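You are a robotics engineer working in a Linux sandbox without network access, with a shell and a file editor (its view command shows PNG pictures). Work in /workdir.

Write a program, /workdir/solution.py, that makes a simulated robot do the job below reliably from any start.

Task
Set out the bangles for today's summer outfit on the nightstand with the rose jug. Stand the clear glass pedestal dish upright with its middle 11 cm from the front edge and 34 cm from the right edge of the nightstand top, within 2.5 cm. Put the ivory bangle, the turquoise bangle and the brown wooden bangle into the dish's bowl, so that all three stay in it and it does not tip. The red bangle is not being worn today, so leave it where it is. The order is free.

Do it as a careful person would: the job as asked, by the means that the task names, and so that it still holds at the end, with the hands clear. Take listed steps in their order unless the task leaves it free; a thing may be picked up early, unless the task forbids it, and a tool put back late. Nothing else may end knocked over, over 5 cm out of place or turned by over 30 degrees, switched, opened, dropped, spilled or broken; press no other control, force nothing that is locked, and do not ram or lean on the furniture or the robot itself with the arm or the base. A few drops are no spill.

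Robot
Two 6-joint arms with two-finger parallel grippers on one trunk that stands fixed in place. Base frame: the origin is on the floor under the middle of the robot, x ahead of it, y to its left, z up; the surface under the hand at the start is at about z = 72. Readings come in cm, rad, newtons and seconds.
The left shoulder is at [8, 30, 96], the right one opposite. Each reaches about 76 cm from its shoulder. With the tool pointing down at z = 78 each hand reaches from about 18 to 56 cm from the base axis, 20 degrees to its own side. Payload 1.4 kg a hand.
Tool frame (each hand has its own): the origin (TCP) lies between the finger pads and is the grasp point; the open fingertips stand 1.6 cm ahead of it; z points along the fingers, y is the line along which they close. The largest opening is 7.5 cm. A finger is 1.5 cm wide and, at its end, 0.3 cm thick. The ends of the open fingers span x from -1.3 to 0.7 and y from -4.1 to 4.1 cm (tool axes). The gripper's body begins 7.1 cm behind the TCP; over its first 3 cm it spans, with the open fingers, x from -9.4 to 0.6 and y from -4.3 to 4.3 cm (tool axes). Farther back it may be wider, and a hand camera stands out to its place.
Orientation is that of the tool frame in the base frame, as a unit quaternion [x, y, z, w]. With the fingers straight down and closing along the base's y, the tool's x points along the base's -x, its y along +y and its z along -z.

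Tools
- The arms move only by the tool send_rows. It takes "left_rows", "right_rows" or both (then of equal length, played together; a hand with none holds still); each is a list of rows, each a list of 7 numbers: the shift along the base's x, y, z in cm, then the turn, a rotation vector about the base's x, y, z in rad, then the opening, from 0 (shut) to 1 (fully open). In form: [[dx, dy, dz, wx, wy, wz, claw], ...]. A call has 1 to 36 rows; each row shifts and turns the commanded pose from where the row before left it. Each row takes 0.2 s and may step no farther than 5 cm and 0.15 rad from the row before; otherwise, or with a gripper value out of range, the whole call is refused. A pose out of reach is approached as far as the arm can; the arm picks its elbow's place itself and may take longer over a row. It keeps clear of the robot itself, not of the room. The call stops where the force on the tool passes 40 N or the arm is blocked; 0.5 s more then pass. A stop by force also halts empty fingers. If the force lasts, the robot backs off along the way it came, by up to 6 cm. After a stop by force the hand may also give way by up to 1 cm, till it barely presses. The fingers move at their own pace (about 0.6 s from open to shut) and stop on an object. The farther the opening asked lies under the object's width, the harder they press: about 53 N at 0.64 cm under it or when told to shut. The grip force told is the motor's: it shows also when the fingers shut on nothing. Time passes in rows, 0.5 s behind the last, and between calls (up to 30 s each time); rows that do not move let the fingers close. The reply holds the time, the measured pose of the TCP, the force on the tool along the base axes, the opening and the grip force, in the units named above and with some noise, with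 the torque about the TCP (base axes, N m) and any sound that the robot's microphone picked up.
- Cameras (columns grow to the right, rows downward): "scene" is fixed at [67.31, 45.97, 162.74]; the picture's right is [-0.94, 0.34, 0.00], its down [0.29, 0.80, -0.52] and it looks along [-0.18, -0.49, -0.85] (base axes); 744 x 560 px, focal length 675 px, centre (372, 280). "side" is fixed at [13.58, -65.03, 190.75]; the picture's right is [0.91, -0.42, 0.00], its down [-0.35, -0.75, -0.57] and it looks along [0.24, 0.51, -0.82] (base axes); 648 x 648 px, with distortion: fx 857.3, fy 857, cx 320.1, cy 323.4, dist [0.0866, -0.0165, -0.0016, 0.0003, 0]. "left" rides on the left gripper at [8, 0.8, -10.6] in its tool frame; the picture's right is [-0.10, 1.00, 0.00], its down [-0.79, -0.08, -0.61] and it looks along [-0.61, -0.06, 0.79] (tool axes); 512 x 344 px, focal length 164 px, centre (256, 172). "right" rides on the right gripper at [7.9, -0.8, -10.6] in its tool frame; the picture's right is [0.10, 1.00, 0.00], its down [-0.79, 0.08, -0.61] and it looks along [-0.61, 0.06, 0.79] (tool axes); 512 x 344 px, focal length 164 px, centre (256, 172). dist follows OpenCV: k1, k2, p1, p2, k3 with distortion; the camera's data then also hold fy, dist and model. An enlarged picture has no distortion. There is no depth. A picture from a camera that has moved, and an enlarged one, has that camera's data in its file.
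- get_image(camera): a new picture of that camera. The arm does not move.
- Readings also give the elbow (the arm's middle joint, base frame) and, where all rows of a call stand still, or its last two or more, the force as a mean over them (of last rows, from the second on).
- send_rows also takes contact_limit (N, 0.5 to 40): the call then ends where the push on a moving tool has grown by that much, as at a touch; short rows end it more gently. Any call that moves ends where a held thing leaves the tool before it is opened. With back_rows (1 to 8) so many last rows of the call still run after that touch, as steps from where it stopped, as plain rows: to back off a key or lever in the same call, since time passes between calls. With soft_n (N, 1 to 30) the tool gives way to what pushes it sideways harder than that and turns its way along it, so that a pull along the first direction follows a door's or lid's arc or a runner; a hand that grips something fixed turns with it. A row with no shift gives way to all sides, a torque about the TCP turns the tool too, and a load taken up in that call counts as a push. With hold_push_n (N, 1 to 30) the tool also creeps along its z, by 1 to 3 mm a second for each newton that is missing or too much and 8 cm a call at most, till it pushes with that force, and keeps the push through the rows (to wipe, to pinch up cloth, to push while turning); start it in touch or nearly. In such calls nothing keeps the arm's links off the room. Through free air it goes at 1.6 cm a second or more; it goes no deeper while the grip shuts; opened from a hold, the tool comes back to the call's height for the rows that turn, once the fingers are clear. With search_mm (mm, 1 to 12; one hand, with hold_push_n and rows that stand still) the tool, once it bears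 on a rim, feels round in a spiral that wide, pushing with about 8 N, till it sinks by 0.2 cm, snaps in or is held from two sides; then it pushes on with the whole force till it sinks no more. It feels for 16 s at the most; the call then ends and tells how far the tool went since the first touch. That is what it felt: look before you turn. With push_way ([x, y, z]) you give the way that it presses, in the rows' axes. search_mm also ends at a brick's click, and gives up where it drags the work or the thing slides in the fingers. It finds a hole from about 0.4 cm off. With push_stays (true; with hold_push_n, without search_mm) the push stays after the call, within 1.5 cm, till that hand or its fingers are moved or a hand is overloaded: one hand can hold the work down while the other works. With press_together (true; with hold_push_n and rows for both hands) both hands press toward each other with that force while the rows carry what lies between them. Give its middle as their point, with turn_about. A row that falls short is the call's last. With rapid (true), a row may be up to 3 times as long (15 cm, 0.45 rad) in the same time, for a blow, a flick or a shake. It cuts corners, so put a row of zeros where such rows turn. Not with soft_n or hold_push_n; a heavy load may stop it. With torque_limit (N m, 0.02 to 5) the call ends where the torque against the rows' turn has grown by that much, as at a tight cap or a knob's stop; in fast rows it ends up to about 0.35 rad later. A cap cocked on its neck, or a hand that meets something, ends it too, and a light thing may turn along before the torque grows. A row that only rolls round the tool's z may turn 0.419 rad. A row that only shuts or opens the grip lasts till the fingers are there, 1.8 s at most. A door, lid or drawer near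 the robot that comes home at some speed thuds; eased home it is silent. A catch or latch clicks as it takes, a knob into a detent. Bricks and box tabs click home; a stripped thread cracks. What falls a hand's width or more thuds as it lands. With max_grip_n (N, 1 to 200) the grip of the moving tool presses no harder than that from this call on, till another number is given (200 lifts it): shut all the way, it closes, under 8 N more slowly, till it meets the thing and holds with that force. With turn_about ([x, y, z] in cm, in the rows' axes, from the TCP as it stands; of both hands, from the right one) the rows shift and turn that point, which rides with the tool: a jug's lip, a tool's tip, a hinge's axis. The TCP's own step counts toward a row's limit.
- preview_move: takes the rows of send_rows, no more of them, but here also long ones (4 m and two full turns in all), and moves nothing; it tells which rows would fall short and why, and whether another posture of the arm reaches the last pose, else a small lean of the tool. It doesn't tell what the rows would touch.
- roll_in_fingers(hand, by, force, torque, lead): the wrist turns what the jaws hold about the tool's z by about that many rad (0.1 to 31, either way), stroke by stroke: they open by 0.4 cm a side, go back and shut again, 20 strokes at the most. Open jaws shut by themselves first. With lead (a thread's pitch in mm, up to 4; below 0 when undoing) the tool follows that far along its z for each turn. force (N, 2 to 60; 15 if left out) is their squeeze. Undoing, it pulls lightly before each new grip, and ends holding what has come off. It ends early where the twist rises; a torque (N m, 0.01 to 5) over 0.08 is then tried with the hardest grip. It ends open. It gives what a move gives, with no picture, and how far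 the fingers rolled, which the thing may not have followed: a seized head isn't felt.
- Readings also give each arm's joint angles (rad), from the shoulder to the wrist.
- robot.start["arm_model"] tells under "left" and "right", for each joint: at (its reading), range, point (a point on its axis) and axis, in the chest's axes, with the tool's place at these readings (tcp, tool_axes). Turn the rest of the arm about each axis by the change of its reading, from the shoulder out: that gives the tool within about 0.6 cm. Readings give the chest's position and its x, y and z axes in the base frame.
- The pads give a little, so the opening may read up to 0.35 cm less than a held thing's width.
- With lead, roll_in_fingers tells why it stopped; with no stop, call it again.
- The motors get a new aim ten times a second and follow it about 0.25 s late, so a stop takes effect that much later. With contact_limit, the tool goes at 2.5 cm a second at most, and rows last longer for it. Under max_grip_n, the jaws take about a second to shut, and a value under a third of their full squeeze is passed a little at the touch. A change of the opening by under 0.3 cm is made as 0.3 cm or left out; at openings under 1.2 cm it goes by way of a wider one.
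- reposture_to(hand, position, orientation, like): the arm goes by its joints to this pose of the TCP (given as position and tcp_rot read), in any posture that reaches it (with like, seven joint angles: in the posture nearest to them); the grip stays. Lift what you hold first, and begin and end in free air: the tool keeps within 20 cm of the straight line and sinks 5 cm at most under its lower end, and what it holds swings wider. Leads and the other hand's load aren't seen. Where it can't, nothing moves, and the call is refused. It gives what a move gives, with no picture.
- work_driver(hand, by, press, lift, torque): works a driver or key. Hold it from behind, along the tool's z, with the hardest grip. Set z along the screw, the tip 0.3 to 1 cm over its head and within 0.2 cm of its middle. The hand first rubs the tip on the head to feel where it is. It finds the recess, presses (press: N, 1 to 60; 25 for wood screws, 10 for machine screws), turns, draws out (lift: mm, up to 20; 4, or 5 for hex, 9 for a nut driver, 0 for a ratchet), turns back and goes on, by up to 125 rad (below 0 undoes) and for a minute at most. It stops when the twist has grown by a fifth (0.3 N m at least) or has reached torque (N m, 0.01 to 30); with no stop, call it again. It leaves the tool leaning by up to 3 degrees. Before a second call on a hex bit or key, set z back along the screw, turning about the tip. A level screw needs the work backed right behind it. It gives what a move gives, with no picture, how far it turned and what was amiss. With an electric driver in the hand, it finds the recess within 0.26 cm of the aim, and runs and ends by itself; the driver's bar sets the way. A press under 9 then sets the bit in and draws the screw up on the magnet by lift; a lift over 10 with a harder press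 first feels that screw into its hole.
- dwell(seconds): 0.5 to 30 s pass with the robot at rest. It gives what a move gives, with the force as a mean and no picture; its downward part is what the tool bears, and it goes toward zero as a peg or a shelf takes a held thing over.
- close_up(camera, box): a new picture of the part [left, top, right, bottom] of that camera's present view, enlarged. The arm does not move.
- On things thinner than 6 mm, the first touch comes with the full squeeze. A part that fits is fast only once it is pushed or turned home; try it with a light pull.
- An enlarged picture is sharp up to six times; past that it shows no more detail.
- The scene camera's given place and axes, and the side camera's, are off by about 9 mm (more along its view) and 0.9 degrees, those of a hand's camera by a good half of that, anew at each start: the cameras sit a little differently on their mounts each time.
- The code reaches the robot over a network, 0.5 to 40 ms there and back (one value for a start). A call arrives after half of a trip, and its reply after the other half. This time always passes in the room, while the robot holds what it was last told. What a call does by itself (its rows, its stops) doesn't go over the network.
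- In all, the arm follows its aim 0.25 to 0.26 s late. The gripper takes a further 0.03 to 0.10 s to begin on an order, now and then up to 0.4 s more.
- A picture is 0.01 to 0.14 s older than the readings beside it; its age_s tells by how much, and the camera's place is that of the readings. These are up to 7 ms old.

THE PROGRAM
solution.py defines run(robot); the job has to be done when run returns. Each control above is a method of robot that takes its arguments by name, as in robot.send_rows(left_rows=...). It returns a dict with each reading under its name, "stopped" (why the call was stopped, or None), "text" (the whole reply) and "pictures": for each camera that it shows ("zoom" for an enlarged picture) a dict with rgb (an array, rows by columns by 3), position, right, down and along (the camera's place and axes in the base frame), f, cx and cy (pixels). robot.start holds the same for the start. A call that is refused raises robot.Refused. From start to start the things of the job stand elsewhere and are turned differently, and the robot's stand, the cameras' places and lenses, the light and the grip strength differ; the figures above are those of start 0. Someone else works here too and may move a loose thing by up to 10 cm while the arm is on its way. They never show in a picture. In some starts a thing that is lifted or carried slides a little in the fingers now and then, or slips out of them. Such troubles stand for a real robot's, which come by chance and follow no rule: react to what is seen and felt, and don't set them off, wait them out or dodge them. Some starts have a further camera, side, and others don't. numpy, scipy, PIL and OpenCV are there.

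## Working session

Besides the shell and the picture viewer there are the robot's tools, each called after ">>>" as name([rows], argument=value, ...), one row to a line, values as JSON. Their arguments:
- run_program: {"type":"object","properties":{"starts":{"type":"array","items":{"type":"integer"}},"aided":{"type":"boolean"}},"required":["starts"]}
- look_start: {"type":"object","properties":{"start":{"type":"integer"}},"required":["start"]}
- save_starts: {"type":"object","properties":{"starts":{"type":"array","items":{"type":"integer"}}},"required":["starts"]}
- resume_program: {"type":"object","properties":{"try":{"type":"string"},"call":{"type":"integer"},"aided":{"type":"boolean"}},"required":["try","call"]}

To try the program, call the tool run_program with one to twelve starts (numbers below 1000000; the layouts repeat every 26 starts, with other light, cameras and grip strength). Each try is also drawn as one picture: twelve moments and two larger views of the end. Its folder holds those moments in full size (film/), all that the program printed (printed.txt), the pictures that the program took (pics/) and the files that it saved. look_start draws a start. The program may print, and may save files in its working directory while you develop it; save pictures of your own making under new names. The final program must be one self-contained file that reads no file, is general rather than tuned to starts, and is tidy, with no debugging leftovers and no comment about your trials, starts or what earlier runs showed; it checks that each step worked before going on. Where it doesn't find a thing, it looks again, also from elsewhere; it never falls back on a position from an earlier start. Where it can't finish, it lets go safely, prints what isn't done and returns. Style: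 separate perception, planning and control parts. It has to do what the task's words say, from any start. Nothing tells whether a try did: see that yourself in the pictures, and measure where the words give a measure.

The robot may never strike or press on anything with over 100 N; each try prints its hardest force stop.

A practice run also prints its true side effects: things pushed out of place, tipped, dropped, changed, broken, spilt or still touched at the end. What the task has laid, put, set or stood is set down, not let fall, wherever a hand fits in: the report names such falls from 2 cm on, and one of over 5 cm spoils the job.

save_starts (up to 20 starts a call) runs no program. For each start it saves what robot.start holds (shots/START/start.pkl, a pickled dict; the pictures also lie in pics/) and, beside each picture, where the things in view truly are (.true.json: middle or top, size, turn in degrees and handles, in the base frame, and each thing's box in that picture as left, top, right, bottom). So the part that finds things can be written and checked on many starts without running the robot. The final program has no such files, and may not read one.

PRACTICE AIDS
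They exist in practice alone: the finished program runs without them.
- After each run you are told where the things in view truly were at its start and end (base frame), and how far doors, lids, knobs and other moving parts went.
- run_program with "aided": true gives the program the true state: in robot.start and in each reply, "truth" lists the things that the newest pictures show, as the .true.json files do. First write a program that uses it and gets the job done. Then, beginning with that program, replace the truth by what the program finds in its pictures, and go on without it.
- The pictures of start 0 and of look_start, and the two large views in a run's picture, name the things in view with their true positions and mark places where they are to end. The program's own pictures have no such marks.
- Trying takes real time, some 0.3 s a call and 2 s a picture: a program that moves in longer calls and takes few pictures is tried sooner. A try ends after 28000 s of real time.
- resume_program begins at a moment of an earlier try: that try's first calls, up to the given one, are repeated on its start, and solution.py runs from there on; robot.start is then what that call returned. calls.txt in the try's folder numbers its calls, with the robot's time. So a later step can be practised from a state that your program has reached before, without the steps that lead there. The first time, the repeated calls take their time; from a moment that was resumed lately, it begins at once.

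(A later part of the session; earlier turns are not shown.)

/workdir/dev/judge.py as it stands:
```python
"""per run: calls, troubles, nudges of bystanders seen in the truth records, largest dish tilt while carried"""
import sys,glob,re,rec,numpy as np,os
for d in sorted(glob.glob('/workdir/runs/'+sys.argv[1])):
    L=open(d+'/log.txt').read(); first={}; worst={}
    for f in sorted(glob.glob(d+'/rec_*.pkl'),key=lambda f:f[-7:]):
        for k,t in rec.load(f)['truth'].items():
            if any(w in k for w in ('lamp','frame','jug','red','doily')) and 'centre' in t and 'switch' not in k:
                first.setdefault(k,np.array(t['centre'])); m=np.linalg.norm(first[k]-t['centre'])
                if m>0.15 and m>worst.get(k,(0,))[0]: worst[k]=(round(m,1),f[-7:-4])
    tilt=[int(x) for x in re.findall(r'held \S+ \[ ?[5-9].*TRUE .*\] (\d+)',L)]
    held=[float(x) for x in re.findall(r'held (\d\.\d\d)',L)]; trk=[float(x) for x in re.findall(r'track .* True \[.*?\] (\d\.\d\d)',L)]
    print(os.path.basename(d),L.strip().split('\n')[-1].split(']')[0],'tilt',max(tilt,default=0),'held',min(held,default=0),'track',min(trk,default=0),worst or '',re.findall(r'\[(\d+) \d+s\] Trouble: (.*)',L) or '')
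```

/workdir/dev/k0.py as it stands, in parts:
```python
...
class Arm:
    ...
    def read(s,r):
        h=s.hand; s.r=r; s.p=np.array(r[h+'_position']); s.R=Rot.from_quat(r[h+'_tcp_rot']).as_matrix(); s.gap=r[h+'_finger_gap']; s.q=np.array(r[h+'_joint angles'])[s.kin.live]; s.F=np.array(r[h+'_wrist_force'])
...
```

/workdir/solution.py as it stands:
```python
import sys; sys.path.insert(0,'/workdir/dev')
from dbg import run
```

```bash
cd /workdir/dev; python judge.py '030_*'; python - <<'E'
import ast,re,collections
s=open('lib.py').read(); t=ast.parse(s)
names=collections.Counter(re.findall(r'[A-Za-z_]\w*',s))
defs=[n.name for n in ast.walk(t) if isinstance(n,(ast.FunctionDef,ast.ClassDef))]+[x.id for n in t.body if isinstance(n,ast.Assign) for y in n.targets for x in ast.walk(y) if isinstance(x,ast.Name)]
print('unused:',[d for d in defs if names[d]<2 and not d.startswith('__')])
E
grep -n "open(\|truth\|pickle\|import \|print(" lib.py; grep -n -i "trial\|debug\|todo:\|start [0-9]\|earlier run" lib.py; awk 'length>120' lib.py; grep -c "" lib.py; tail -c 200 lib.py | cat -A | tail -3
cp -r src src_v7; cp lib.py ../solution.py; cd ..; python -c "import solution; print('ok')"; md5sum solution.py
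```

```text
030_start127 [301 297s tilt 4 held 0.54 track 0.44  
030_start134 [278 266s tilt 3 held 0.42 track 0.44  
030_start135 [282 269s tilt 3 held 0.62 track 0.47  
030_start136 [279 265s tilt 1 held 0.58 track 0.56  
030_start137 [287 268s tilt 2 held 0.49 track 0.39  
030_start138 [284 276s tilt 3 held 0.59 track 0.31  
unused: []
7:from collections import Counter
8:from itertools import islice
10:import cv2
11:import numpy as np
12:from scipy import ndimage, sparse
13:from scipy.sparse.csgraph import dijkstra
14:from scipy.spatial import cKDTree
15:from scipy.spatial.transform import Rotation
1307:            print("Trouble:", trouble)
1324:    print("Not done: " + "; ".join(job.not_done()) if job.not_done() else "Done.")
1324
    job = Job(robot)$
    job.work()$
    print("Not done: " + "; ".join(job.not_done()) if job.not_done() else "Done.")$
ok
a8e047933b51728155d06d28add5fceb  solution.py
```

>>> run_program(starts=[200,201,202,203,204,205])

```text
start 200: the program ran to its end; ended at 262 s after 273 calls; force stops 0; side effects: none; picture: runs/031_start200/film.png
truly, at the start (base frame, cm): glass pedestal dish middle [68.0, -1.5, 78.4], turned -90.0 degrees; right nightstand top top [45.0, 4.5, 72.0], turned -90.0 degrees; ivory bangle middle [43.6, -12.4, 72.5], turned 81.0 degrees; glass compote top [68.0, -1.5, 80.9], turned -90.0 degrees; turquoise bangle middle [40.4, 12.5, 72.5], turned 96.0 degrees; wooden bangle middle [45.5, 38.1, 72.5], turned -178.0 degrees; red bangle middle [42.0, -23.0, 72.6], turned -90.0 degrees; dried petal ball middle [64.5, -20.5, 84.8], turned -90.0 degrees; lace doily middle [60.5, -20.5, 72.0], its own corners [[55.0, -10.2, 72.1], [50.2, -26.0, 72.1], [70.8, -26.0, 72.1], [70.9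, -15.0, 72.1]], 100% lying open; rose jug middle [65.1, -22.1, 79.0], turned -70.0 degrees; right bedside lamp middle [62.8, 25.9, 89.4], turned -90.0 degrees; white octagonal photo frame middle [61.6, 8.4, 81.5], turned -93.0 degrees; right lamp switch middle [69.2, 21.4, 77.1], turned to 12.0 degrees (shut -12.0, open 12.0); right felt-lined drawer middle [53.3, 4.5, 64.1], slid to 0.0 (shut 0.0, open 27.0)
truly, at the end (base frame, cm): glass pedestal dish middle [47.6, 2.1, 78.4], turned -71.0 degrees; right nightstand top top [45.0, 4.5, 72.0], turned -90.0 degrees; ivory bangle middle [47.7, 2.1, 83.1], turned 73.0 degrees; glass compote top [47.6, 2.1, 80.9], turned -71.0 degrees; turquoise bangle middle [47.5, 2.0, 84.1], turned 71.0 degrees; wooden bangle middle [47.5, 2.2, 85.1], turned 137.0 degrees; red bangle middle [42.0, -23.0, 72.6], turned -90.0 degrees; dried petal ball middle [64.5, -20.5, 84.8], turned -90.0 degrees; right bedside lamp middle [62.8, 25.9, 89.4], turned -90.0 degrees; white octagonal photo frame middle [61.6, 8.4, 81.5], turned -93.0 degrees; rose jug middle [65.1, -22.1, 79.0], turned -70.0 degrees; lace doily middle [60.5, -20.5, 72.0], its own corners [[55.0, -10.2, 72.1], [50.2, -26.0, 72.1], [70.8, -26.0, 72.1], [70.9, -15.0, 72.1]], 100% lying open; right lamp switch middle [69.2, 21.4, 77.1], turned to 12.0 degrees (shut -12.0, open 12.0); right felt-lined drawer middle [53.3, 4.5, 64.1], slid to 0.0 (shut 0.0, open 27.0)
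truly, parts that move: right lamp switch turns from -12 (shut) to 12 (open) degrees: 12 at the start, 12 to 12 on the way, 12 at the end; right felt-lined drawer slides from 0 (shut) to 270 (open) mm: 0 at the start, 0 to 0 on the way, 0 at the end; right pull-out tray slides from 0 (shut) to 260 (open) mm: 0 at the start, 0 to 0 on the way, 0 at the end; upper right bedside drawer slides from 0 (shut) to 300 (open) mm: 0 at the start, 0 to 0 on the way, 0 at the end
Done.

start 201: the program ran to its end; ended at 270 s after 281 calls; force stops 0; side effects: none; picture: runs/031_start201/film.png
truly, at the start (base frame, cm): glass pedestal dish middle [68.0, -6.5, 78.4], turned -90.0 degrees; right nightstand top top [45.0, -0.5, 72.0], turned -90.0 degrees; ivory bangle middle [41.1, -15.3, 72.5], turned 112.0 degrees; glass compote top [68.0, -6.5, 80.9], turned -90.0 degrees; turquoise bangle middle [42.1, 7.4, 72.5], turned -93.0 degrees; wooden bangle middle [44.7, 17.3, 72.5], turned -93.0 degrees; red bangle middle [42.0, -28.0, 72.6], turned -90.0 degrees; dried petal ball middle [64.5, -25.5, 84.8], turned -90.0 degrees; right bedside lamp middle [62.8, 20.9, 89.4], turned -90.0 degrees; lace doily middle [60.5, -25.5, 72.0], its own corners [[55.0, -15.2, 72.1], [50.2, -31.0, 72.1], [70.8, -31.0, 72.1], [70.9, -20.0, 72.1]], 100% lying open; rose jug middle [65.1, -27.1, 79.0], turned -70.0 degrees; white octagonal photo frame middle [61.6, 3.4, 81.5], turned -93.0 degrees; right lamp switch middle [69.2, 16.4, 77.1], turned to 12.0 degrees (shut -12.0, open 12.0); right felt-lined drawer middle [53.3, -0.5, 64.1], slid to 0.0 (shut 0.0, open 27.0)
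truly, at the end (base frame, cm): glass pedestal dish middle [47.2, -3.3, 78.4], turned -70.0 degrees; right nightstand top top [45.0, -0.5, 72.0], turned -90.0 degrees; ivory bangle middle [47.0, -3.0, 83.1], turned 117.0 degrees; glass compote top [47.2, -3.3, 80.9], turned -70.0 degrees; turquoise bangle middle [47.2, -3.5, 84.0], turned -104.0 degrees; wooden bangle middle [47.8, -3.3, 85.0], turned -116.0 degrees; red bangle middle [42.0, -28.0, 72.6], turned -90.0 degrees; dried petal ball middle [64.5, -25.5, 84.8], turned -90.0 degrees; right bedside lamp middle [62.8, 20.9, 89.4], turned -90.0 degrees; white octagonal photo frame middle [61.6, 3.4, 81.5], turned -93.0 degrees; rose jug middle [65.1, -27.1, 79.0], turned -70.0 degrees; lace doily middle [60.5, -25.5, 72.0], its own corners [[55.0, -15.2, 72.1], [50.2, -31.0, 72.1], [70.8, -31.0, 72.1], [70.9, -20.0, 72.1]], 100% lying open; right lamp switch middle [69.2, 16.4, 77.1], turned to 12.0 degrees (shut -12.0, open 12.0)
truly, parts that move: right lamp switch turns from -12 (shut) to 12 (open) degrees: 12 at the start, 12 to 12 on the way, 12 at the end; right felt-lined drawer slides from 0 (shut) to 270 (open) mm: 0 at the start, 0 to 0 on the way, 0 at the end; right pull-out tray slides from 0 (shut) to 260 (open) mm: 0 at the start, 0 to 0 on the way, 0 at the end; upper right bedside drawer slides from 0 (shut) to 300 (open) mm: 0 at the start, 0 to 0 on the way, 0 at the end
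Done.

start 202: the program ran to its end; ended at 278 s after 300 calls; force stops 0; side effects: none; picture: runs/031_start202/film.png
truly, at the start (base frame, cm): glass pedestal dish middle [73.0, -11.5, 78.4], turned -90.0 degrees; right nightstand top top [50.0, -5.5, 72.0], turned -90.0 degrees; ivory bangle middle [44.1, -21.5, 72.5], turned 84.0 degrees; glass compote top [73.0, -11.5, 80.9], turned -90.0 degrees; turquoise bangle middle [45.8, 7.7, 72.5], turned -103.0 degrees; wooden bangle middle [47.4, 24.2, 72.5], turned -2.0 degrees; red bangle middle [47.0, -33.0, 72.6], turned -90.0 degrees; dried petal ball middle [69.5, -30.5, 84.8], turned -90.0 degrees; lace doily middle [65.5, -30.5, 72.0], its own corners [[60.0, -20.2, 72.1], [55.2, -36.0, 72.1], [75.8, -36.0, 72.1], [75.9, -25.0, 72.1]], 100% lying open; rose jug middle [70.1, -32.1, 79.0], turned -70.0 degrees; right bedside lamp middle [67.8, 15.9, 89.4], turned -90.0 degrees; white octagonal photo frame middle [66.6, -1.6, 81.5], turned -93.0 degrees; right felt-lined drawer middle [58.3, -5.5, 64.1], slid to 0.0 (shut 0.0, open 27.0); right lamp switch middle [74.2, 11.4, 77.1], turned to 12.0 degrees (shut -12.0, open 12.0)
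truly, at the end (base frame, cm): glass pedestal dish middle [52.3, -8.2, 78.4], turned -69.0 degrees; right nightstand top top [50.0, -5.5, 72.0], turned -90.0 degrees; ivory bangle middle [52.3, -8.2, 83.1], turned 74.0 degrees; glass compote top [52.3, -8.2, 80.9], turned -69.0 degrees; turquoise bangle middle [52.1, -8.4, 84.1], turned -115.0 degrees; wooden bangle middle [52.3, -7.9, 85.1], turned -31.0 degrees; red bangle middle [47.0, -33.0, 72.6], turned -90.0 degrees; right bedside lamp middle [67.8, 15.9, 89.4], turned -90.0 degrees; dried petal ball middle [69.5, -30.5, 84.8], turned -90.0 degrees; white octagonal photo frame middle [66.6, -1.6, 81.5], turned -93.0 degrees; rose jug middle [70.1, -32.1, 79.0], turned -70.0 degrees; lace doily middle [65.5, -30.5, 72.0], its own corners [[60.0, -20.2, 72.1], [55.2, -36.0, 72.1], [75.8, -36.0, 72.1], [75.9, -25.0, 72.1]], 100% lying open
truly, parts that move: right felt-lined drawer slides from 0 (shut) to 270 (open) mm: 0 at the start, 0 to 0 on the way, 0 at the end; right lamp switch turns from -12 (shut) to 12 (open) degrees: 12 at the start, 12 to 12 on the way, 12 at the end; right pull-out tray slides from 0 (shut) to 260 (open) mm: 0 at the start, 0 to 0 on the way, 0 at the end; upper right bedside drawer slides from 0 (shut) to 300 (open) mm: 0 at the start, 0 to 0 on the way, 0 at the end
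Done.

start 203: the program ran to its end; ended at 310 s after 337 calls; force stops 0; side effects: none; picture: runs/031_start203/film.png
truly, at the start (base frame, cm): glass pedestal dish middle [68.0, -11.5, 78.4], turned -90.0 degrees; right nightstand top top [45.0, -5.5, 72.0], turned -90.0 degrees; ivory bangle middle [42.1, -20.1, 72.5], turned -166.0 degrees; glass compote top [68.0, -11.5, 80.9], turned -90.0 degrees; turquoise bangle middle [40.8, 4.0, 72.5], turned 146.0 degrees; wooden bangle middle [43.9, 17.9, 72.5], turned 135.0 degrees; red bangle middle [42.0, -33.0, 72.6], turned -90.0 degrees; dried petal ball middle [64.5, -30.5, 84.8], turned -90.0 degrees; lace doily middle [60.5, -30.5, 72.0], its own corners [[55.0, -20.2, 72.1], [50.2, -36.0, 72.1], [70.8, -36.0, 72.1], [70.9, -25.0, 72.1]], 100% lying open; rose jug middle [65.1, -32.1, 79.0], turned -70.0 degrees; right bedside lamp middle [62.8, 15.9, 89.4], turned -90.0 degrees; white octagonal photo frame middle [61.6, -1.6, 81.5], turned -93.0 degrees; right lamp switch middle [69.2, 11.4, 77.1], turned to 12.0 degrees (shut -12.0, open 12.0); right felt-lined drawer middle [53.3, -5.5, 64.1], slid to 0.0 (shut 0.0, open 27.0); right pull-out tray middle [57.8, -5.5, 58.3], slid to 0.0 (shut 0.0, open 26.0)
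truly, at the end (base frame, cm): glass pedestal dish middle [47.6, -8.0, 78.4], turned -64.0 degrees; right nightstand top top [45.0, -5.5, 72.0], turned -90.0 degrees; ivory bangle middle [47.5, -7.9, 83.1], turned -155.0 degrees; glass compote top [47.6, -8.0, 80.9], turned -64.0 degrees; turquoise bangle middle [47.7, -8.3, 84.1], turned 129.0 degrees; wooden bangle middle [47.7, -7.8, 85.1], turned 121.0 degrees; red bangle middle [42.0, -33.0, 72.6], turned -90.0 degrees; dried petal ball middle [64.5, -30.5, 84.8], turned -90.0 degrees; right bedside lamp middle [62.8, 15.9, 89.4], turned -90.0 degrees; rose jug middle [65.1, -32.1, 79.0], turned -70.0 degrees; white octagonal photo frame middle [61.6, -1.6, 81.5], turned -93.0 degrees; lace doily middle [60.5, -30.5, 72.0], its own corners [[55.0, -20.2, 72.1], [50.2, -36.0, 72.1], [70.8, -36.0, 72.1], [70.9, -25.0, 72.1]], 100% lying open; right lamp switch middle [69.2, 11.4, 77.1], turned to 12.0 degrees (shut -12.0, open 12.0); right felt-lined drawer middle [53.3, -5.5, 64.1], slid to 0.0 (shut 0.0, open 27.0)
truly, parts that move: right lamp switch turns from -12 (shut) to 12 (open) degrees: 12 at the start, 12 to 12 on the way, 12 at the end; right felt-lined drawer slides from 0 (shut) to 270 (open) mm: 0 at the start, 0 to 0 on the way, 0 at the end; right pull-out tray slides from 0 (shut) to 260 (open) mm: 0 at the start, 0 to 0 on the way, 0 at the end; upper right bedside drawer slides from 0 (shut) to 300 (open) mm: 0 at the start, 0 to 0 on the way, 0 at the end
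Trouble: the dish slides in the fingers
Done.

start 204: the program ran to its end; ended at 269 s after 280 calls; force stops 0; side effects: none; picture: runs/031_start204/film.png
truly, at the start (base frame, cm): glass pedestal dish middle [68.0, -6.5, 78.4], turned -90.0 degrees; right nightstand top top [45.0, -0.5, 72.0], turned -90.0 degrees; ivory bangle middle [41.9, -18.1, 72.5], turned -1.0 degrees; glass compote top [68.0, -6.5, 80.9], turned -90.0 degrees; turquoise bangle middle [41.4, 9.1, 72.5], turned -86.0 degrees; wooden bangle middle [42.0, 22.4, 72.5], turned -94.0 degrees; red bangle middle [42.0, -28.0, 72.6], turned -90.0 degrees; dried petal ball middle [64.5, -25.5, 84.8], turned -90.0 degrees; right bedside lamp middle [62.8, 20.9, 89.4], turned -90.0 degrees; lace doily middle [60.5, -25.5, 72.0], its own corners [[55.0, -15.2, 72.1], [50.2, -31.0, 72.1], [70.8, -31.0, 72.1], [70.9, -20.0, 72.1]], 100% lying open; rose jug middle [65.1, -27.1, 79.0], turned -70.0 degrees; white octagonal photo frame middle [61.6, 3.4, 81.5], turned -93.0 degrees; right lamp switch middle [69.2, 16.4, 77.1], turned to 12.0 degrees (shut -12.0, open 12.0); right felt-lined drawer middle [53.3, -0.5, 64.1], slid to 0.0 (shut 0.0, open 27.0)
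truly, at the end (base frame, cm): glass pedestal dish middle [47.5, -3.0, 78.4], turned -72.0 degrees; right nightstand top top [45.0, -0.5, 72.0], turned -90.0 degrees; ivory bangle middle [47.8, -3.5, 83.1], turned 1.0 degrees; glass compote top [47.5, -3.0, 80.9], turned -72.0 degrees; turquoise bangle middle [47.5, -2.9, 83.9], turned -93.0 degrees; wooden bangle middle [47.0, -2.7, 84.8], turned -122.0 degrees; red bangle middle [42.0, -28.0, 72.6], turned -90.0 degrees; dried petal ball middle [64.5, -25.5, 84.8], turned -90.0 degrees; right bedside lamp middle [62.8, 20.9, 89.4], turned -90.0 degrees; rose jug middle [65.1, -27.1, 79.0], turned -70.0 degrees; white octagonal photo frame middle [61.6, 3.4, 81.5], turned -93.0 degrees; lace doily middle [60.5, -25.5, 72.0], its own corners [[55.0, -15.2, 72.1], [50.2, -31.0, 72.1], [70.8, -31.0, 72.1], [70.9, -20.0, 72.1]], 100% lying open; right lamp switch middle [69.2, 16.4, 77.1], turned to 12.0 degrees (shut -12.0, open 12.0)
truly, parts that move: right lamp switch turns from -12 (shut) to 12 (open) degrees: 12 at the start, 12 to 12 on the way, 12 at the end; right felt-lined drawer slides from 0 (shut) to 270 (open) mm: 0 at the start, 0 to 0 on the way, 0 at the end; right pull-out tray slides from 0 (shut) to 260 (open) mm: 0 at the start, 0 to 0 on the way, 0 at the end; upper right bedside drawer slides from 0 (shut) to 300 (open) mm: 0 at the start, 0 to 0 on the way, 0 at the end
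Done.

start 205: the program ran to its end; ended at 273 s after 289 calls; force stops 0; side effects: none; picture: runs/031_start205/film.png
truly, at the start (base frame, cm): glass pedestal dish middle [68.0, -6.5, 78.4], turned -90.0 degrees; right nightstand top top [45.0, -0.5, 72.0], turned -90.0 degrees; ivory bangle middle [40.4, -15.0, 72.5], turned -7.0 degrees; glass compote top [68.0, -6.5, 80.9], turned -90.0 degrees; turquoise bangle middle [42.6, 8.9, 72.5], turned 75.0 degrees; wooden bangle middle [45.8, 25.1, 72.5], turned 117.0 degrees; red bangle middle [42.0, -28.0, 72.6], turned -90.0 degrees; dried petal ball middle [64.5, -25.5, 84.8], turned -90.0 degrees; right bedside lamp middle [62.8, 20.9, 89.4], turned -90.0 degrees; lace doily middle [60.5, -25.5, 72.0], its own corners [[55.0, -15.2, 72.1], [50.2, -31.0, 72.1], [70.8, -31.0, 72.1], [70.9, -20.0, 72.1]], 100% lying open; rose jug middle [65.1, -27.1, 79.0], turned -70.0 degrees; white octagonal photo frame middle [61.6, 3.4, 81.5], turned -93.0 degrees; right lamp switch middle [69.2, 16.4, 77.1], turned to 12.0 degrees (shut -12.0, open 12.0); right felt-lined drawer middle [53.3, -0.5, 64.1], slid to 0.0 (shut 0.0, open 27.0)
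truly, at the end (base frame, cm): glass pedestal dish middle [47.6, -3.0, 78.4], turned -64.0 degrees; right nightstand top top [45.0, -0.5, 72.0], turned -90.0 degrees; ivory bangle middle [47.6, -3.0, 83.1], turned 1.0 degrees; glass compote top [47.6, -3.0, 80.9], turned -64.0 degrees; turquoise bangle middle [47.4, -3.2, 84.1], turned 69.0 degrees; wooden bangle middle [47.5, -2.8, 85.1], turned 89.0 degrees; red bangle middle [42.0, -28.0, 72.6], turned -90.0 degrees; dried petal ball middle [64.5, -25.5, 84.8], turned -90.0 degrees; right bedside lamp middle [62.8, 20.9, 89.4], turned -90.0 degrees; white octagonal photo frame middle [61.6, 3.4, 81.5], turned -93.0 degrees; rose jug middle [65.1, -27.1, 79.0], turned -70.0 degrees; lace doily middle [60.5, -25.5, 72.0], its own corners [[55.0, -15.2, 72.1], [50.2, -31.0, 72.1], [70.8, -31.0, 72.1], [70.9, -20.0, 72.1]], 100% lying open; right lamp switch middle [69.2, 16.4, 77.1], turned to 12.0 degrees (shut -12.0, open 12.0)
truly, parts that move: right lamp switch turns from -12 (shut) to 12 (open) degrees: 12 at the start, 12 to 12 on the way, 12 at the end; right felt-lined drawer slides from 0 (shut) to 270 (open) mm: 0 at the start, 0 to 0 on the way, 0 at the end; right pull-out tray slides from 0 (shut) to 260 (open) mm: 0 at the start, 0 to 0 on the way, 0 at the end; upper right bedside drawer slides from 0 (shut) to 300 (open) mm: 0 at the start, 0 to 0 on the way, 0 at the end
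Done.
```

>>> run_program(starts=[206,207,214,216,218,224])

```text
start 206: the program ran to its end; ended at 262 s after 280 calls; force stops 0; side effects: none; picture: runs/032_start206/film.png
truly, at the start (base frame, cm): glass pedestal dish middle [68.0, -6.5, 78.4], turned -90.0 degrees; right nightstand top top [45.0, -0.5, 72.0], turned -90.0 degrees; ivory bangle middle [39.6, -16.1, 72.5], turned 90.0 degrees; glass compote top [68.0, -6.5, 80.9], turned -90.0 degrees; turquoise bangle middle [45.2, 12.6, 72.5], turned -106.0 degrees; wooden bangle middle [42.3, 29.0, 72.5], turned 44.0 degrees; red bangle middle [42.0, -28.0, 72.6], turned -90.0 degrees; dried petal ball middle [64.5, -25.5, 84.8], turned -90.0 degrees; right bedside lamp middle [62.8, 20.9, 89.4], turned -90.0 degrees; lace doily middle [60.5, -25.5, 72.0], its own corners [[55.0, -15.2, 72.1], [50.2, -31.0, 72.1], [70.8, -31.0, 72.1], [70.9, -20.0, 72.1]], 100% lying open; rose jug middle [65.1, -27.1, 79.0], turned -70.0 degrees; white octagonal photo frame middle [61.6, 3.4, 81.5], turned -93.0 degrees; right felt-lined drawer middle [53.3, -0.5, 64.1], slid to 0.0 (shut 0.0, open 27.0)
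truly, at the end (base frame, cm): glass pedestal dish middle [47.5, -3.1, 78.4], turned -73.0 degrees; right nightstand top top [45.0, -0.5, 72.0], turned -90.0 degrees; ivory bangle middle [47.6, -3.0, 83.1], turned 72.0 degrees; glass compote top [47.5, -3.1, 80.9], turned -73.0 degrees; turquoise bangle middle [47.3, -3.5, 84.0], turned -140.0 degrees; wooden bangle middle [47.3, -2.9, 85.1], turned 13.0 degrees; red bangle middle [42.0, -28.0, 72.6], turned -90.0 degrees; dried petal ball middle [64.5, -25.5, 84.8], turned -90.0 degrees; right bedside lamp middle [62.8, 20.9, 89.4], turned -90.0 degrees; white octagonal photo frame middle [61.6, 3.4, 81.5], turned -93.0 degrees; rose jug middle [65.1, -27.1, 79.0], turned -70.0 degrees; lace doily middle [60.5, -25.5, 72.0], its own corners [[55.0, -15.2, 72.1], [50.2, -31.0, 72.1], [70.8, -31.0, 72.1], [70.9, -20.0, 72.1]], 100% lying open
truly, parts that move: right felt-lined drawer slides from 0 (shut) to 270 (open) mm: 0 at the start, 0 to 0 on the way, 0 at the end; right pull-out tray slides from 0 (shut) to 260 (open) mm: 0 at the start, 0 to 0 on the way, 0 at the end; upper right bedside drawer slides from 0 (shut) to 300 (open) mm: 0 at the start, 0 to 0 on the way, 0 at the end
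Done.

start 207: the program ran to its end; ended at 265 s after 287 calls; force stops 0; side effects: none; picture: runs/032_start207/film.png
truly, at the start (base frame, cm): glass pedestal dish middle [68.0, -6.5, 78.4], turned -90.0 degrees; right nightstand top top [45.0, -0.5, 72.0], turned -90.0 degrees; ivory bangle middle [38.5, -15.9, 72.5], turned -89.0 degrees; glass compote top [68.0, -6.5, 80.9], turned -90.0 degrees; turquoise bangle middle [40.3, 8.9, 72.5], turned 179.0 degrees; wooden bangle middle [41.1, 23.4, 72.5], turned 105.0 degrees; red bangle middle [42.0, -28.0, 72.6], turned -90.0 degrees; dried petal ball middle [64.5, -25.5, 84.8], turned -90.0 degrees; right bedside lamp middle [62.8, 20.9, 89.4], turned -90.0 degrees; lace doily middle [60.5, -25.5, 72.0], its own corners [[55.0, -15.2, 72.1], [50.2, -31.0, 72.1], [70.8, -31.0, 72.1], [70.9, -20.0, 72.1]], 100% lying open; rose jug middle [65.1, -27.1, 79.0], turned -70.0 degrees; white octagonal photo frame middle [61.6, 3.4, 81.5], turned -93.0 degrees; right felt-lined drawer middle [53.3, -0.5, 64.1], slid to 0.0 (shut 0.0, open 27.0)
truly, at the end (base frame, cm): glass pedestal dish middle [47.5, -2.9, 78.4], turned -72.0 degrees; right nightstand top top [45.0, -0.5, 72.0], turned -90.0 degrees; ivory bangle middle [47.4, -3.1, 83.1], turned -105.0 degrees; glass compote top [47.5, -2.9, 80.9], turned -72.0 degrees; turquoise bangle middle [47.6, -2.9, 84.1], turned 168.0 degrees; wooden bangle middle [47.5, -2.7, 85.1], turned 87.0 degrees; red bangle middle [42.0, -28.0, 72.6], turned -90.0 degrees; dried petal ball middle [64.5, -25.5, 84.8], turned -90.0 degrees; right bedside lamp middle [62.8, 20.9, 89.4], turned -90.0 degrees; white octagonal photo frame middle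 [61.6, 3.4, 81.5], turned -93.0 degrees; rose jug middle [65.1, -27.1, 79.0], turned -70.0 degrees; lace doily middle [60.5, -25.5, 72.0], its own corners [[55.0, -15.2, 72.1], [50.2, -31.0, 72.1], [70.8, -31.0, 72.1], [70.9, -20.0, 72.1]], 100% lying open
truly, parts that move: right felt-lined drawer slides from 0 (shut) to 270 (open) mm: 0 at the start, 0 to 0 on the way, 0 at the end; right pull-out tray slides from 0 (shut) to 260 (open) mm: 0 at the start, 0 to 0 on the way, 0 at the end; upper right bedside drawer slides from 0 (shut) to 300 (open) mm: 0 at the start, 0 to 0 on the way, 0 at the end
Done.

start 214: the program ran to its end; ended at 269 s after 285 calls; force stops 0; side effects: none; picture: runs/032_start214/film.png
truly, at the start (base frame, cm): glass pedestal dish middle [68.0, -11.5, 78.4], turned -90.0 degrees; right nightstand top top [45.0, -5.5, 72.0], turned -90.0 degrees; ivory bangle middle [43.0, -22.0, 72.5], turned -90.0 degrees; glass compote top [68.0, -11.5, 80.9], turned -90.0 degrees; turquoise bangle middle [42.5, 6.1, 72.5], turned -6.0 degrees; wooden bangle middle [43.2, 16.8, 72.5], turned -174.0 degrees; red bangle middle [42.0, -33.0, 72.6], turned -90.0 degrees; dried petal ball middle [64.5, -30.5, 84.8], turned -90.0 degrees; lace doily middle [60.5, -30.5, 72.0], its own corners [[55.0, -20.2, 72.1], [50.2, -36.0, 72.1], [70.8, -36.0, 72.1], [70.9, -25.0, 72.1]], 100% lying open; rose jug middle [65.1, -32.1, 79.0], turned -70.0 degrees; right bedside lamp middle [62.8, 15.9, 89.4], turned -90.0 degrees; white octagonal photo frame middle [61.6, -1.6, 81.5], turned -93.0 degrees; right lamp switch middle [69.2, 11.4, 77.1], turned to 12.0 degrees (shut -12.0, open 12.0)
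truly, at the end (base frame, cm): glass pedestal dish middle [47.6, -8.1, 78.4], turned -69.0 degrees; right nightstand top top [45.0, -5.5, 72.0], turned -90.0 degrees; ivory bangle middle [47.5, -8.1, 83.1], turned -119.0 degrees; glass compote top [47.6, -8.1, 80.9], turned -69.0 degrees; turquoise bangle middle [47.8, -8.4, 84.1], turned -22.0 degrees; wooden bangle middle [47.4, -8.1, 85.1], turned 165.0 degrees; red bangle middle [42.0, -33.0, 72.6], turned -90.0 degrees; dried petal ball middle [64.5, -30.5, 84.8], turned -90.0 degrees; right bedside lamp middle [62.8, 15.9, 89.4], turned -90.0 degrees; white octagonal photo frame middle [61.6, -1.6, 81.5], turned -93.0 degrees; rose jug middle [65.1, -32.1, 79.0], turned -70.0 degrees; lace doily middle [60.5, -30.5, 72.0], its own corners [[55.0, -20.2, 72.1], [50.2, -36.0, 72.1], [70.8, -36.0, 72.1], [70.9, -25.0, 72.1]], 100% lying open; right lamp switch middle [69.2, 11.4, 77.1], turned to 12.0 degrees (shut -12.0, open 12.0); right felt-lined drawer middle [53.3, -5.5, 64.1], slid to 0.0 (shut 0.0, open 27.0)
truly, parts that move: right lamp switch turns from -12 (shut) to 12 (open) degrees: 12 at the start, 12 to 12 on the way, 12 at the end; right felt-lined drawer slides from 0 (shut) to 270 (open) mm: 0 at the start, 0 to 0 on the way, 0 at the end; right pull-out tray slides from 0 (shut) to 260 (open) mm: 0 at the start, 0 to 0 on the way, 0 at the end; upper right bedside drawer slides from 0 (shut) to 300 (open) mm: 0 at the start, 0 to 0 on the way, 0 at the end
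Done.

start 216: the program ran to its end; ended at 255 s after 275 calls; force stops 0; side effects: none; picture: runs/032_start216/film.png
truly, at the start (base frame, cm): glass pedestal dish middle [63.0, -6.5, 78.4], turned -90.0 degrees; right nightstand top top [40.0, -0.5, 72.0], turned -90.0 degrees; ivory bangle middle [38.0, -17.0, 72.5], turned -90.0 degrees; glass compote top [63.0, -6.5, 80.9], turned -90.0 degrees; turquoise bangle middle [42.6, 8.1, 72.5], turned 89.0 degrees; wooden bangle middle [33.9, 28.0, 72.5], turned 96.0 degrees; red bangle middle [37.0, -28.0, 72.6], turned -90.0 degrees; dried petal ball middle [59.5, -25.5, 84.8], turned -90.0 degrees; rose jug middle [60.1, -27.1, 79.0], turned -70.0 degrees; lace doily middle [55.5, -25.5, 72.0], its own corners [[50.0, -15.2, 72.1], [45.2, -31.0, 72.1], [65.8, -31.0, 72.1], [65.9, -20.0, 72.1]], 100% lying open; right bedside lamp middle [57.8, 20.9, 89.4], turned -90.0 degrees; white octagonal photo frame middle [56.6, 3.4, 81.5], turned -93.0 degrees; right lamp switch middle [64.2, 16.4, 77.1], turned to 12.0 degrees (shut -12.0, open 12.0); right felt-lined drawer middle [48.3, -0.5, 64.1], slid to 0.0 (shut 0.0, open 27.0); right pull-out tray middle [52.8, -0.5, 58.3], slid to 0.0 (shut 0.0, open 26.0)
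truly, at the end (base frame, cm): glass pedestal dish middle [42.3, -3.1, 78.4], turned -65.0 degrees; right nightstand top top [40.0, -0.5, 72.0], turned -90.0 degrees; ivory bangle middle [42.2, -3.1, 83.1], turned -98.0 degrees; glass compote top [42.3, -3.1, 80.9], turned -65.0 degrees; turquoise bangle middle [42.5, -3.4, 84.1], turned 76.0 degrees; wooden bangle middle [42.3, -3.0, 85.1], turned 66.0 degrees; red bangle middle [37.0, -28.0, 72.6], turned -90.0 degrees; dried petal ball middle [59.5, -25.5, 84.8], turned -90.0 degrees; right bedside lamp middle [57.8, 20.9, 89.4], turned -90.0 degrees; rose jug middle [60.1, -27.1, 79.0], turned -70.0 degrees; white octagonal photo frame middle [56.6, 3.4, 81.5], turned -93.0 degrees; lace doily middle [55.5, -25.5, 72.0], its own corners [[50.0, -15.2, 72.1], [45.2, -31.0, 72.1], [65.8, -31.0, 72.1], [65.9, -20.0, 72.1]], 100% lying open; right lamp switch middle [64.2, 16.4, 77.1], turned to 12.0 degrees (shut -12.0, open 12.0); right felt-lined drawer middle [48.3, -0.5, 64.1], slid to 0.0 (shut 0.0, open 27.0)
truly, parts that move: right lamp switch turns from -12 (shut) to 12 (open) degrees: 12 at the start, 12 to 12 on the way, 12 at the end; right felt-lined drawer slides from 0 (shut) to 270 (open) mm: 0 at the start, 0 to 0 on the way, 0 at the end; right pull-out tray slides from 0 (shut) to 260 (open) mm: 0 at the start, 0 to 0 on the way, 0 at the end; upper right bedside drawer slides from 0 (shut) to 300 (open) mm: 0 at the start, 0 to 0 on the way, 0 at the end
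Done.

start 218: the program ran to its end; ended at 371 s after 397 calls; force stops 0; side effects: none; picture: runs/032_start218/film.png
truly, at the start (base frame, cm): glass pedestal dish middle [68.0, -1.5, 78.4], turned -90.0 degrees; right nightstand top top [45.0, 4.5, 72.0], turned -90.0 degrees; ivory bangle middle [40.7, -11.4, 72.5], turned -179.0 degrees; glass compote top [68.0, -1.5, 80.9], turned -90.0 degrees; turquoise bangle middle [39.8, 13.1, 72.5], turned -17.0 degrees; wooden bangle middle [45.2, 31.3, 72.5], turned -132.0 degrees; red bangle middle [42.0, -23.0, 72.6], turned -90.0 degrees; dried petal ball middle [64.5, -20.5, 84.8], turned -90.0 degrees; lace doily middle [60.5, -20.5, 72.0], its own corners [[55.0, -10.2, 72.1], [50.2, -26.0, 72.1], [70.8, -26.0, 72.1], [70.9, -15.0, 72.1]], 100% lying open; rose jug middle [65.1, -22.1, 79.0], turned -70.0 degrees; right bedside lamp middle [62.8, 25.9, 89.4], turned -90.0 degrees; white octagonal photo frame middle [61.6, 8.4, 81.5], turned -93.0 degrees; right lamp switch middle [69.2, 21.4, 77.1], turned to 12.0 degrees (shut -12.0, open 12.0); right felt-lined drawer middle [53.3, 4.5, 64.1], slid to 0.0 (shut 0.0, open 27.0)
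truly, at the end (base frame, cm): glass pedestal dish middle [47.3, 0.9, 78.4], turned -73.0 degrees; right nightstand top top [45.0, 4.5, 72.0], turned -90.0 degrees; ivory bangle middle [47.1, 1.0, 85.1], turned -178.0 degrees; glass compote top [47.3, 0.9, 80.9], turned -73.0 degrees; turquoise bangle middle [47.2, 0.9, 83.1], turned -24.0 degrees; wooden bangle middle [47.3, 0.8, 84.1], turned -165.0 degrees; red bangle middle [42.0, -23.0, 72.6], turned -90.0 degrees; dried petal ball middle [64.5, -20.5, 84.8], turned -90.0 degrees; right bedside lamp middle [62.8, 25.9, 89.4], turned -90.0 degrees; white octagonal photo frame middle [61.6, 8.4, 81.5], turned -93.0 degrees; rose jug middle [65.1, -22.1, 79.0], turned -70.0 degrees; lace doily middle [60.5, -20.5, 72.0], its own corners [[55.0, -10.2, 72.1], [50.2, -26.0, 72.1], [70.8, -26.0, 72.1], [70.9, -15.0, 72.1]], 100% lying open; right lamp switch middle [69.2, 21.4, 77.1], turned to 12.0 degrees (shut -12.0, open 12.0); right felt-lined drawer middle [53.3, 4.5, 64.1], slid to 0.0 (shut 0.0, open 27.0)
truly, parts that move: right lamp switch turns from -12 (shut) to 12 (open) degrees: 12 at the start, 12 to 12 on the way, 12 at the end; right felt-lined drawer slides from 0 (shut) to 270 (open) mm: 0 at the start, 0 to 0 on the way, 0 at the end; right pull-out tray slides from 0 (shut) to 260 (open) mm: 0 at the start, 0 to 0 on the way, 0 at the end; upper right bedside drawer slides from 0 (shut) to 300 (open) mm: 0 at the start, 0 to 0 on the way, 0 at the end
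Trouble: the dish is not where it was
Done.

start 224: the program ran to its end; ended at 288 s after 301 calls; force stops 0; side effects: none; picture: runs/032_start224/film.png
truly, at the start (base frame, cm): glass pedestal dish middle [63.0, -1.5, 78.4], turned -90.0 degrees; right nightstand top top [40.0, 4.5, 72.0], turned -90.0 degrees; ivory bangle middle [35.8, -12.3, 72.5], turned 87.0 degrees; glass compote top [63.0, -1.5, 80.9], turned -90.0 degrees; turquoise bangle middle [36.5, 12.2, 72.5], turned -177.0 degrees; wooden bangle middle [37.3, 24.0, 72.5], turned -58.0 degrees; red bangle middle [37.0, -23.0, 72.6], turned -90.0 degrees; dried petal ball middle [59.5, -20.5, 84.8], turned -90.0 degrees; rose jug middle [60.1, -22.1, 79.0], turned -70.0 degrees; lace doily middle [55.5, -20.5, 72.0], its own corners [[50.0, -10.2, 72.1], [45.2, -26.0, 72.1], [65.8, -26.0, 72.1], [65.9, -15.0, 72.1]], 100% lying open; right bedside lamp middle [57.8, 25.9, 89.4], turned -90.0 degrees; white octagonal photo frame middle [56.6, 8.4, 81.5], turned -93.0 degrees; right lamp switch middle [64.2, 21.4, 77.1], turned to 12.0 degrees (shut -12.0, open 12.0); right felt-lined drawer middle [48.3, 4.5, 64.1], slid to 0.0 (shut 0.0, open 27.0)
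truly, at the end (base frame, cm): glass pedestal dish middle [42.6, 2.0, 78.4], turned -73.0 degrees; right nightstand top top [40.0, 4.5, 72.0], turned -90.0 degrees; ivory bangle middle [42.7, 1.8, 83.1], turned 100.0 degrees; glass compote top [42.6, 2.0, 80.9], turned -73.0 degrees; turquoise bangle middle [42.6, 2.0, 84.1], turned 176.0 degrees; wooden bangle middle [42.3, 2.2, 85.0], turned -83.0 degrees; red bangle middle [37.0, -23.0, 72.6], turned -90.0 degrees; dried petal ball middle [59.5, -20.5, 84.8], turned -90.0 degrees; right bedside lamp middle [57.8, 25.9, 89.4], turned -90.0 degrees; white octagonal photo frame middle [56.6, 8.4, 81.5], turned -93.0 degrees; rose jug middle [60.1, -22.1, 79.0], turned -70.0 degrees; lace doily middle [55.5, -20.5, 72.0], its own corners [[50.0, -10.2, 72.1], [45.2, -26.0, 72.1], [65.8, -26.0, 72.1], [65.9, -15.0, 72.1]], 100% lying open; right lamp switch middle [64.2, 21.4, 77.1], turned to 12.0 degrees (shut -12.0, open 12.0); right felt-lined drawer middle [48.3, 4.5, 64.1], slid to 0.0 (shut 0.0, open 27.0)
truly, parts that move: right lamp switch turns from -12 (shut) to 12 (open) degrees: 12 at the start, 12 to 12 on the way, 12 at the end; right felt-lined drawer slides from 0 (shut) to 270 (open) mm: 0 at the start, 0 to 0 on the way, 0 at the end; right pull-out tray slides from 0 (shut) to 260 (open) mm: 0 at the start, 0 to 0 on the way, 0 at the end; upper right bedside drawer slides from 0 (shut) to 300 (open) mm: 0 at the start, 0 to 0 on the way, 0 at the end
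Trouble: the dish is not where it was
Done.
```

```bash
cd /workdir/dev; grep "track dish" ../runs/030_start138/log.txt | cut -c1-150
```

```text
[31 52s] track dish True [62.99 -6.54 71.84] 0.73 cam [ 0.12 -0.47  0.14] [-0.  -0.1  0.4] TRUE [63.0, -6.5, 78.4] 0
[34 54s] track dish True [62.99 -6.54 71.84] 0.69 cam [-0.08 -0.13 -0.02] [0.1 0.1 0.1] TRUE [63.0, -6.5, 78.4] 0
[37 56s] track dish True [62.99 -6.54 71.84] 0.68 cam [-0.08  0.15 -0.01] [ 0.  -0.1  0.5] TRUE [63.0, -6.5, 78.4] 0
[40 57s] track dish True [62.99 -6.54 71.84] 0.64 cam [ 0.03 -0.2  -0.  ] [-0.2  0.   0.5] TRUE [63.0, -6.5, 78.4] 0
[43 59s] track dish True [62.99 -6.54 71.84] 0.65 cam [-0.09 -0.07 -0.05] [-0.1 -0.2  0.4] TRUE [63.0, -6.5, 78.4] 0
[46 60s] track dish True [62.99 -6.54 71.84] 0.64 cam [ 0.02  0.06 -0.06] [-0.1 -0.1  0.1] TRUE [63.0, -6.5, 78.4] 0
[140 138s] track dish True [42.46 -3.12 71.92] 0.53 cam [ 0.16 -0.05 -0.22] [ 0.6  0.3 -0.2] TRUE [42.4, -3.1, 78.4] 0
[145 143s] track dish True [42.46 -3.12 71.92] 0.68 cam [-0.01 -0.03 -0.21] [-0.1  0.2  0.1] TRUE [42.4, -3.1, 78.4] 0
[151 146s] track dish True [42.46 -3.12 71.92] 0.66 cam [ 0.03 -0.08  0.  ] [-0.  -0.3 -0.1] TRUE [42.4, -3.1, 78.4] 0
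[161 155s] track dish True [42.46 -3.12 71.92] 0.72 cam [ 0.02  0.04 -0.05] [0.  0.3 0.1] TRUE [42.4, -3.1, 78.4] 0
[199 197s] track dish True [42.46 -3.13 71.9 ] 0.31 cam [ 0.35  0.71 -0.34] [-0.7  0.6  0.4] TRUE [42.4, -3.1, 78.4] 0
[204 201s] track dish True [42.46 -3.13 71.9 ] 0.68 cam [-0.62 -0.39  0.33] [ 1.  -0.6 -0.1] TRUE [42.4, -3.1, 78.4] 0
[209 204s] track dish True [42.46 -3.13 71.9 ] 0.66 cam [ 0.04 -0.11 -0.02] [-0.  -0.3 -0.3] TRUE [42.4, -3.1, 78.4] 0
[219 213s] track dish True [42.46 -3.13 71.9 ] 0.73 cam [-0.14  0.21 -0.02] [-0.1  0.   0.2] TRUE [42.4, -3.1, 78.4] 0
[257 253s] track dish True [42.46 -3.13 71.9 ] 0.56 cam [-0.09  0.27 -0.29] [ 0.5  0.5 -0.1] TRUE [42.4, -3.1, 78.4] 0
[261 256s] track dish True [42.46 -3.13 71.9 ] 0.76 cam [-0.02  0.    0.03] [ 0.3  0.4 -0.1] TRUE [42.4, -3.1, 78.4] 0
[265 258s] track dish True [42.46 -3.13 71.9 ] 0.79 cam [-0.01 -0.09  0.04] [ 0.1 -0.   0.1] TRUE [42.4, -3.1, 78.4] 0
[273 265s] track dish True [42.46 -3.13 71.9 ] 0.79 cam [-0.02 -0.   -0.09] [-0.   0.1 -0.1] TRUE [42.4, -3.1, 78.4] 0
```

View /workdir/runs/032_start218/film.png

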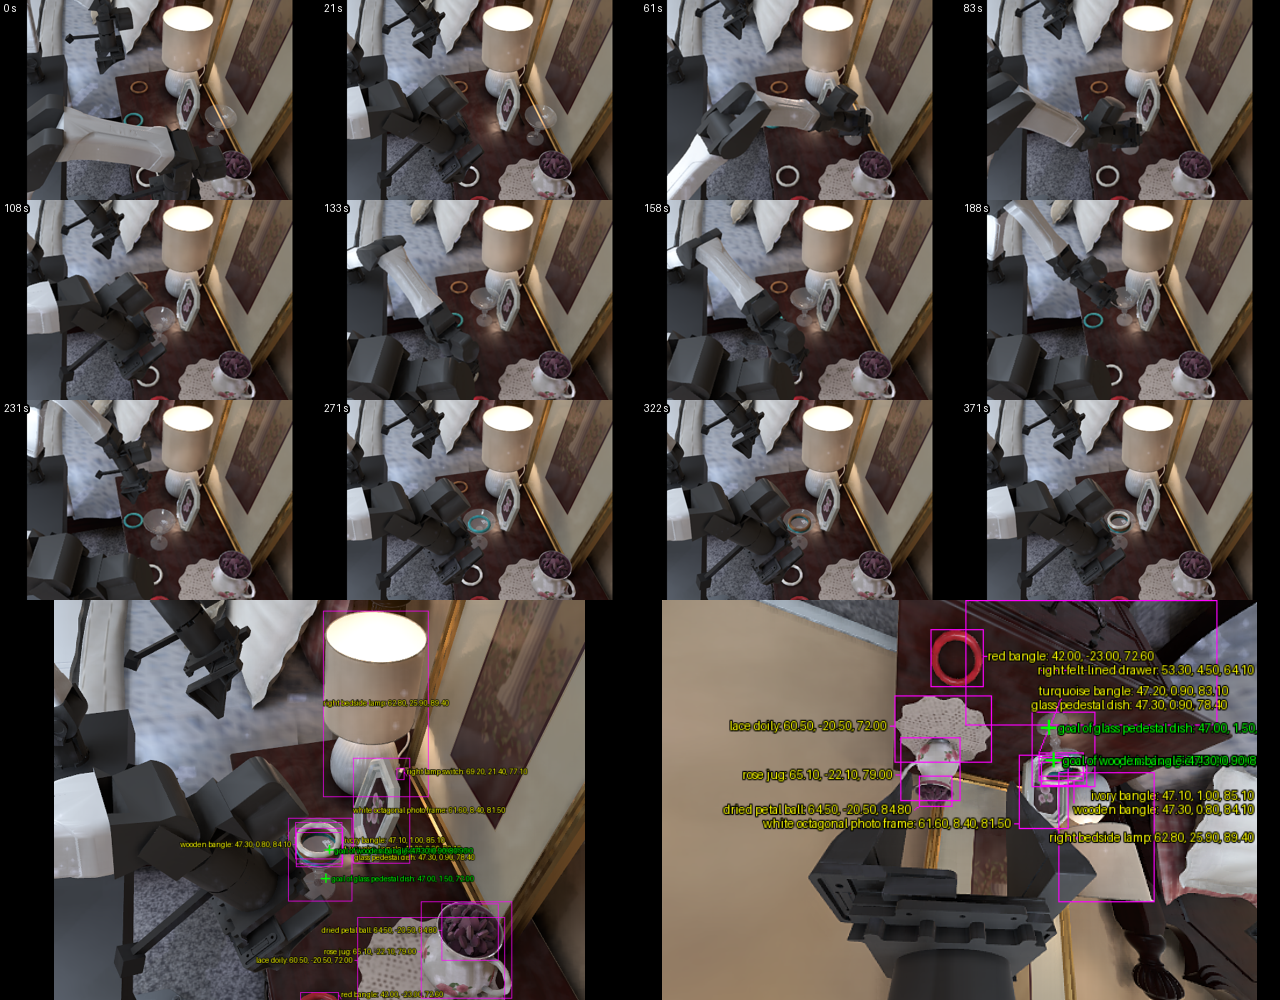

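```bash
cd /workdir/runs/032_start218; ls | head; ls pics | wc -l; cut -c1-110 calls.txt | awk '{print}' | grep -n "scene" | head -12; head -3 calls.txt | cut -c1-200; echo; cd ../032_start224;  cut -c1-110 calls.txt | grep -n "scene" | head
```

```text
calls.txt
film
film.png
pics
printed.txt
solution.py
324
1 2.2 s send_rows
2 3.1 s send_rows
3 4.2 s send_rows
```

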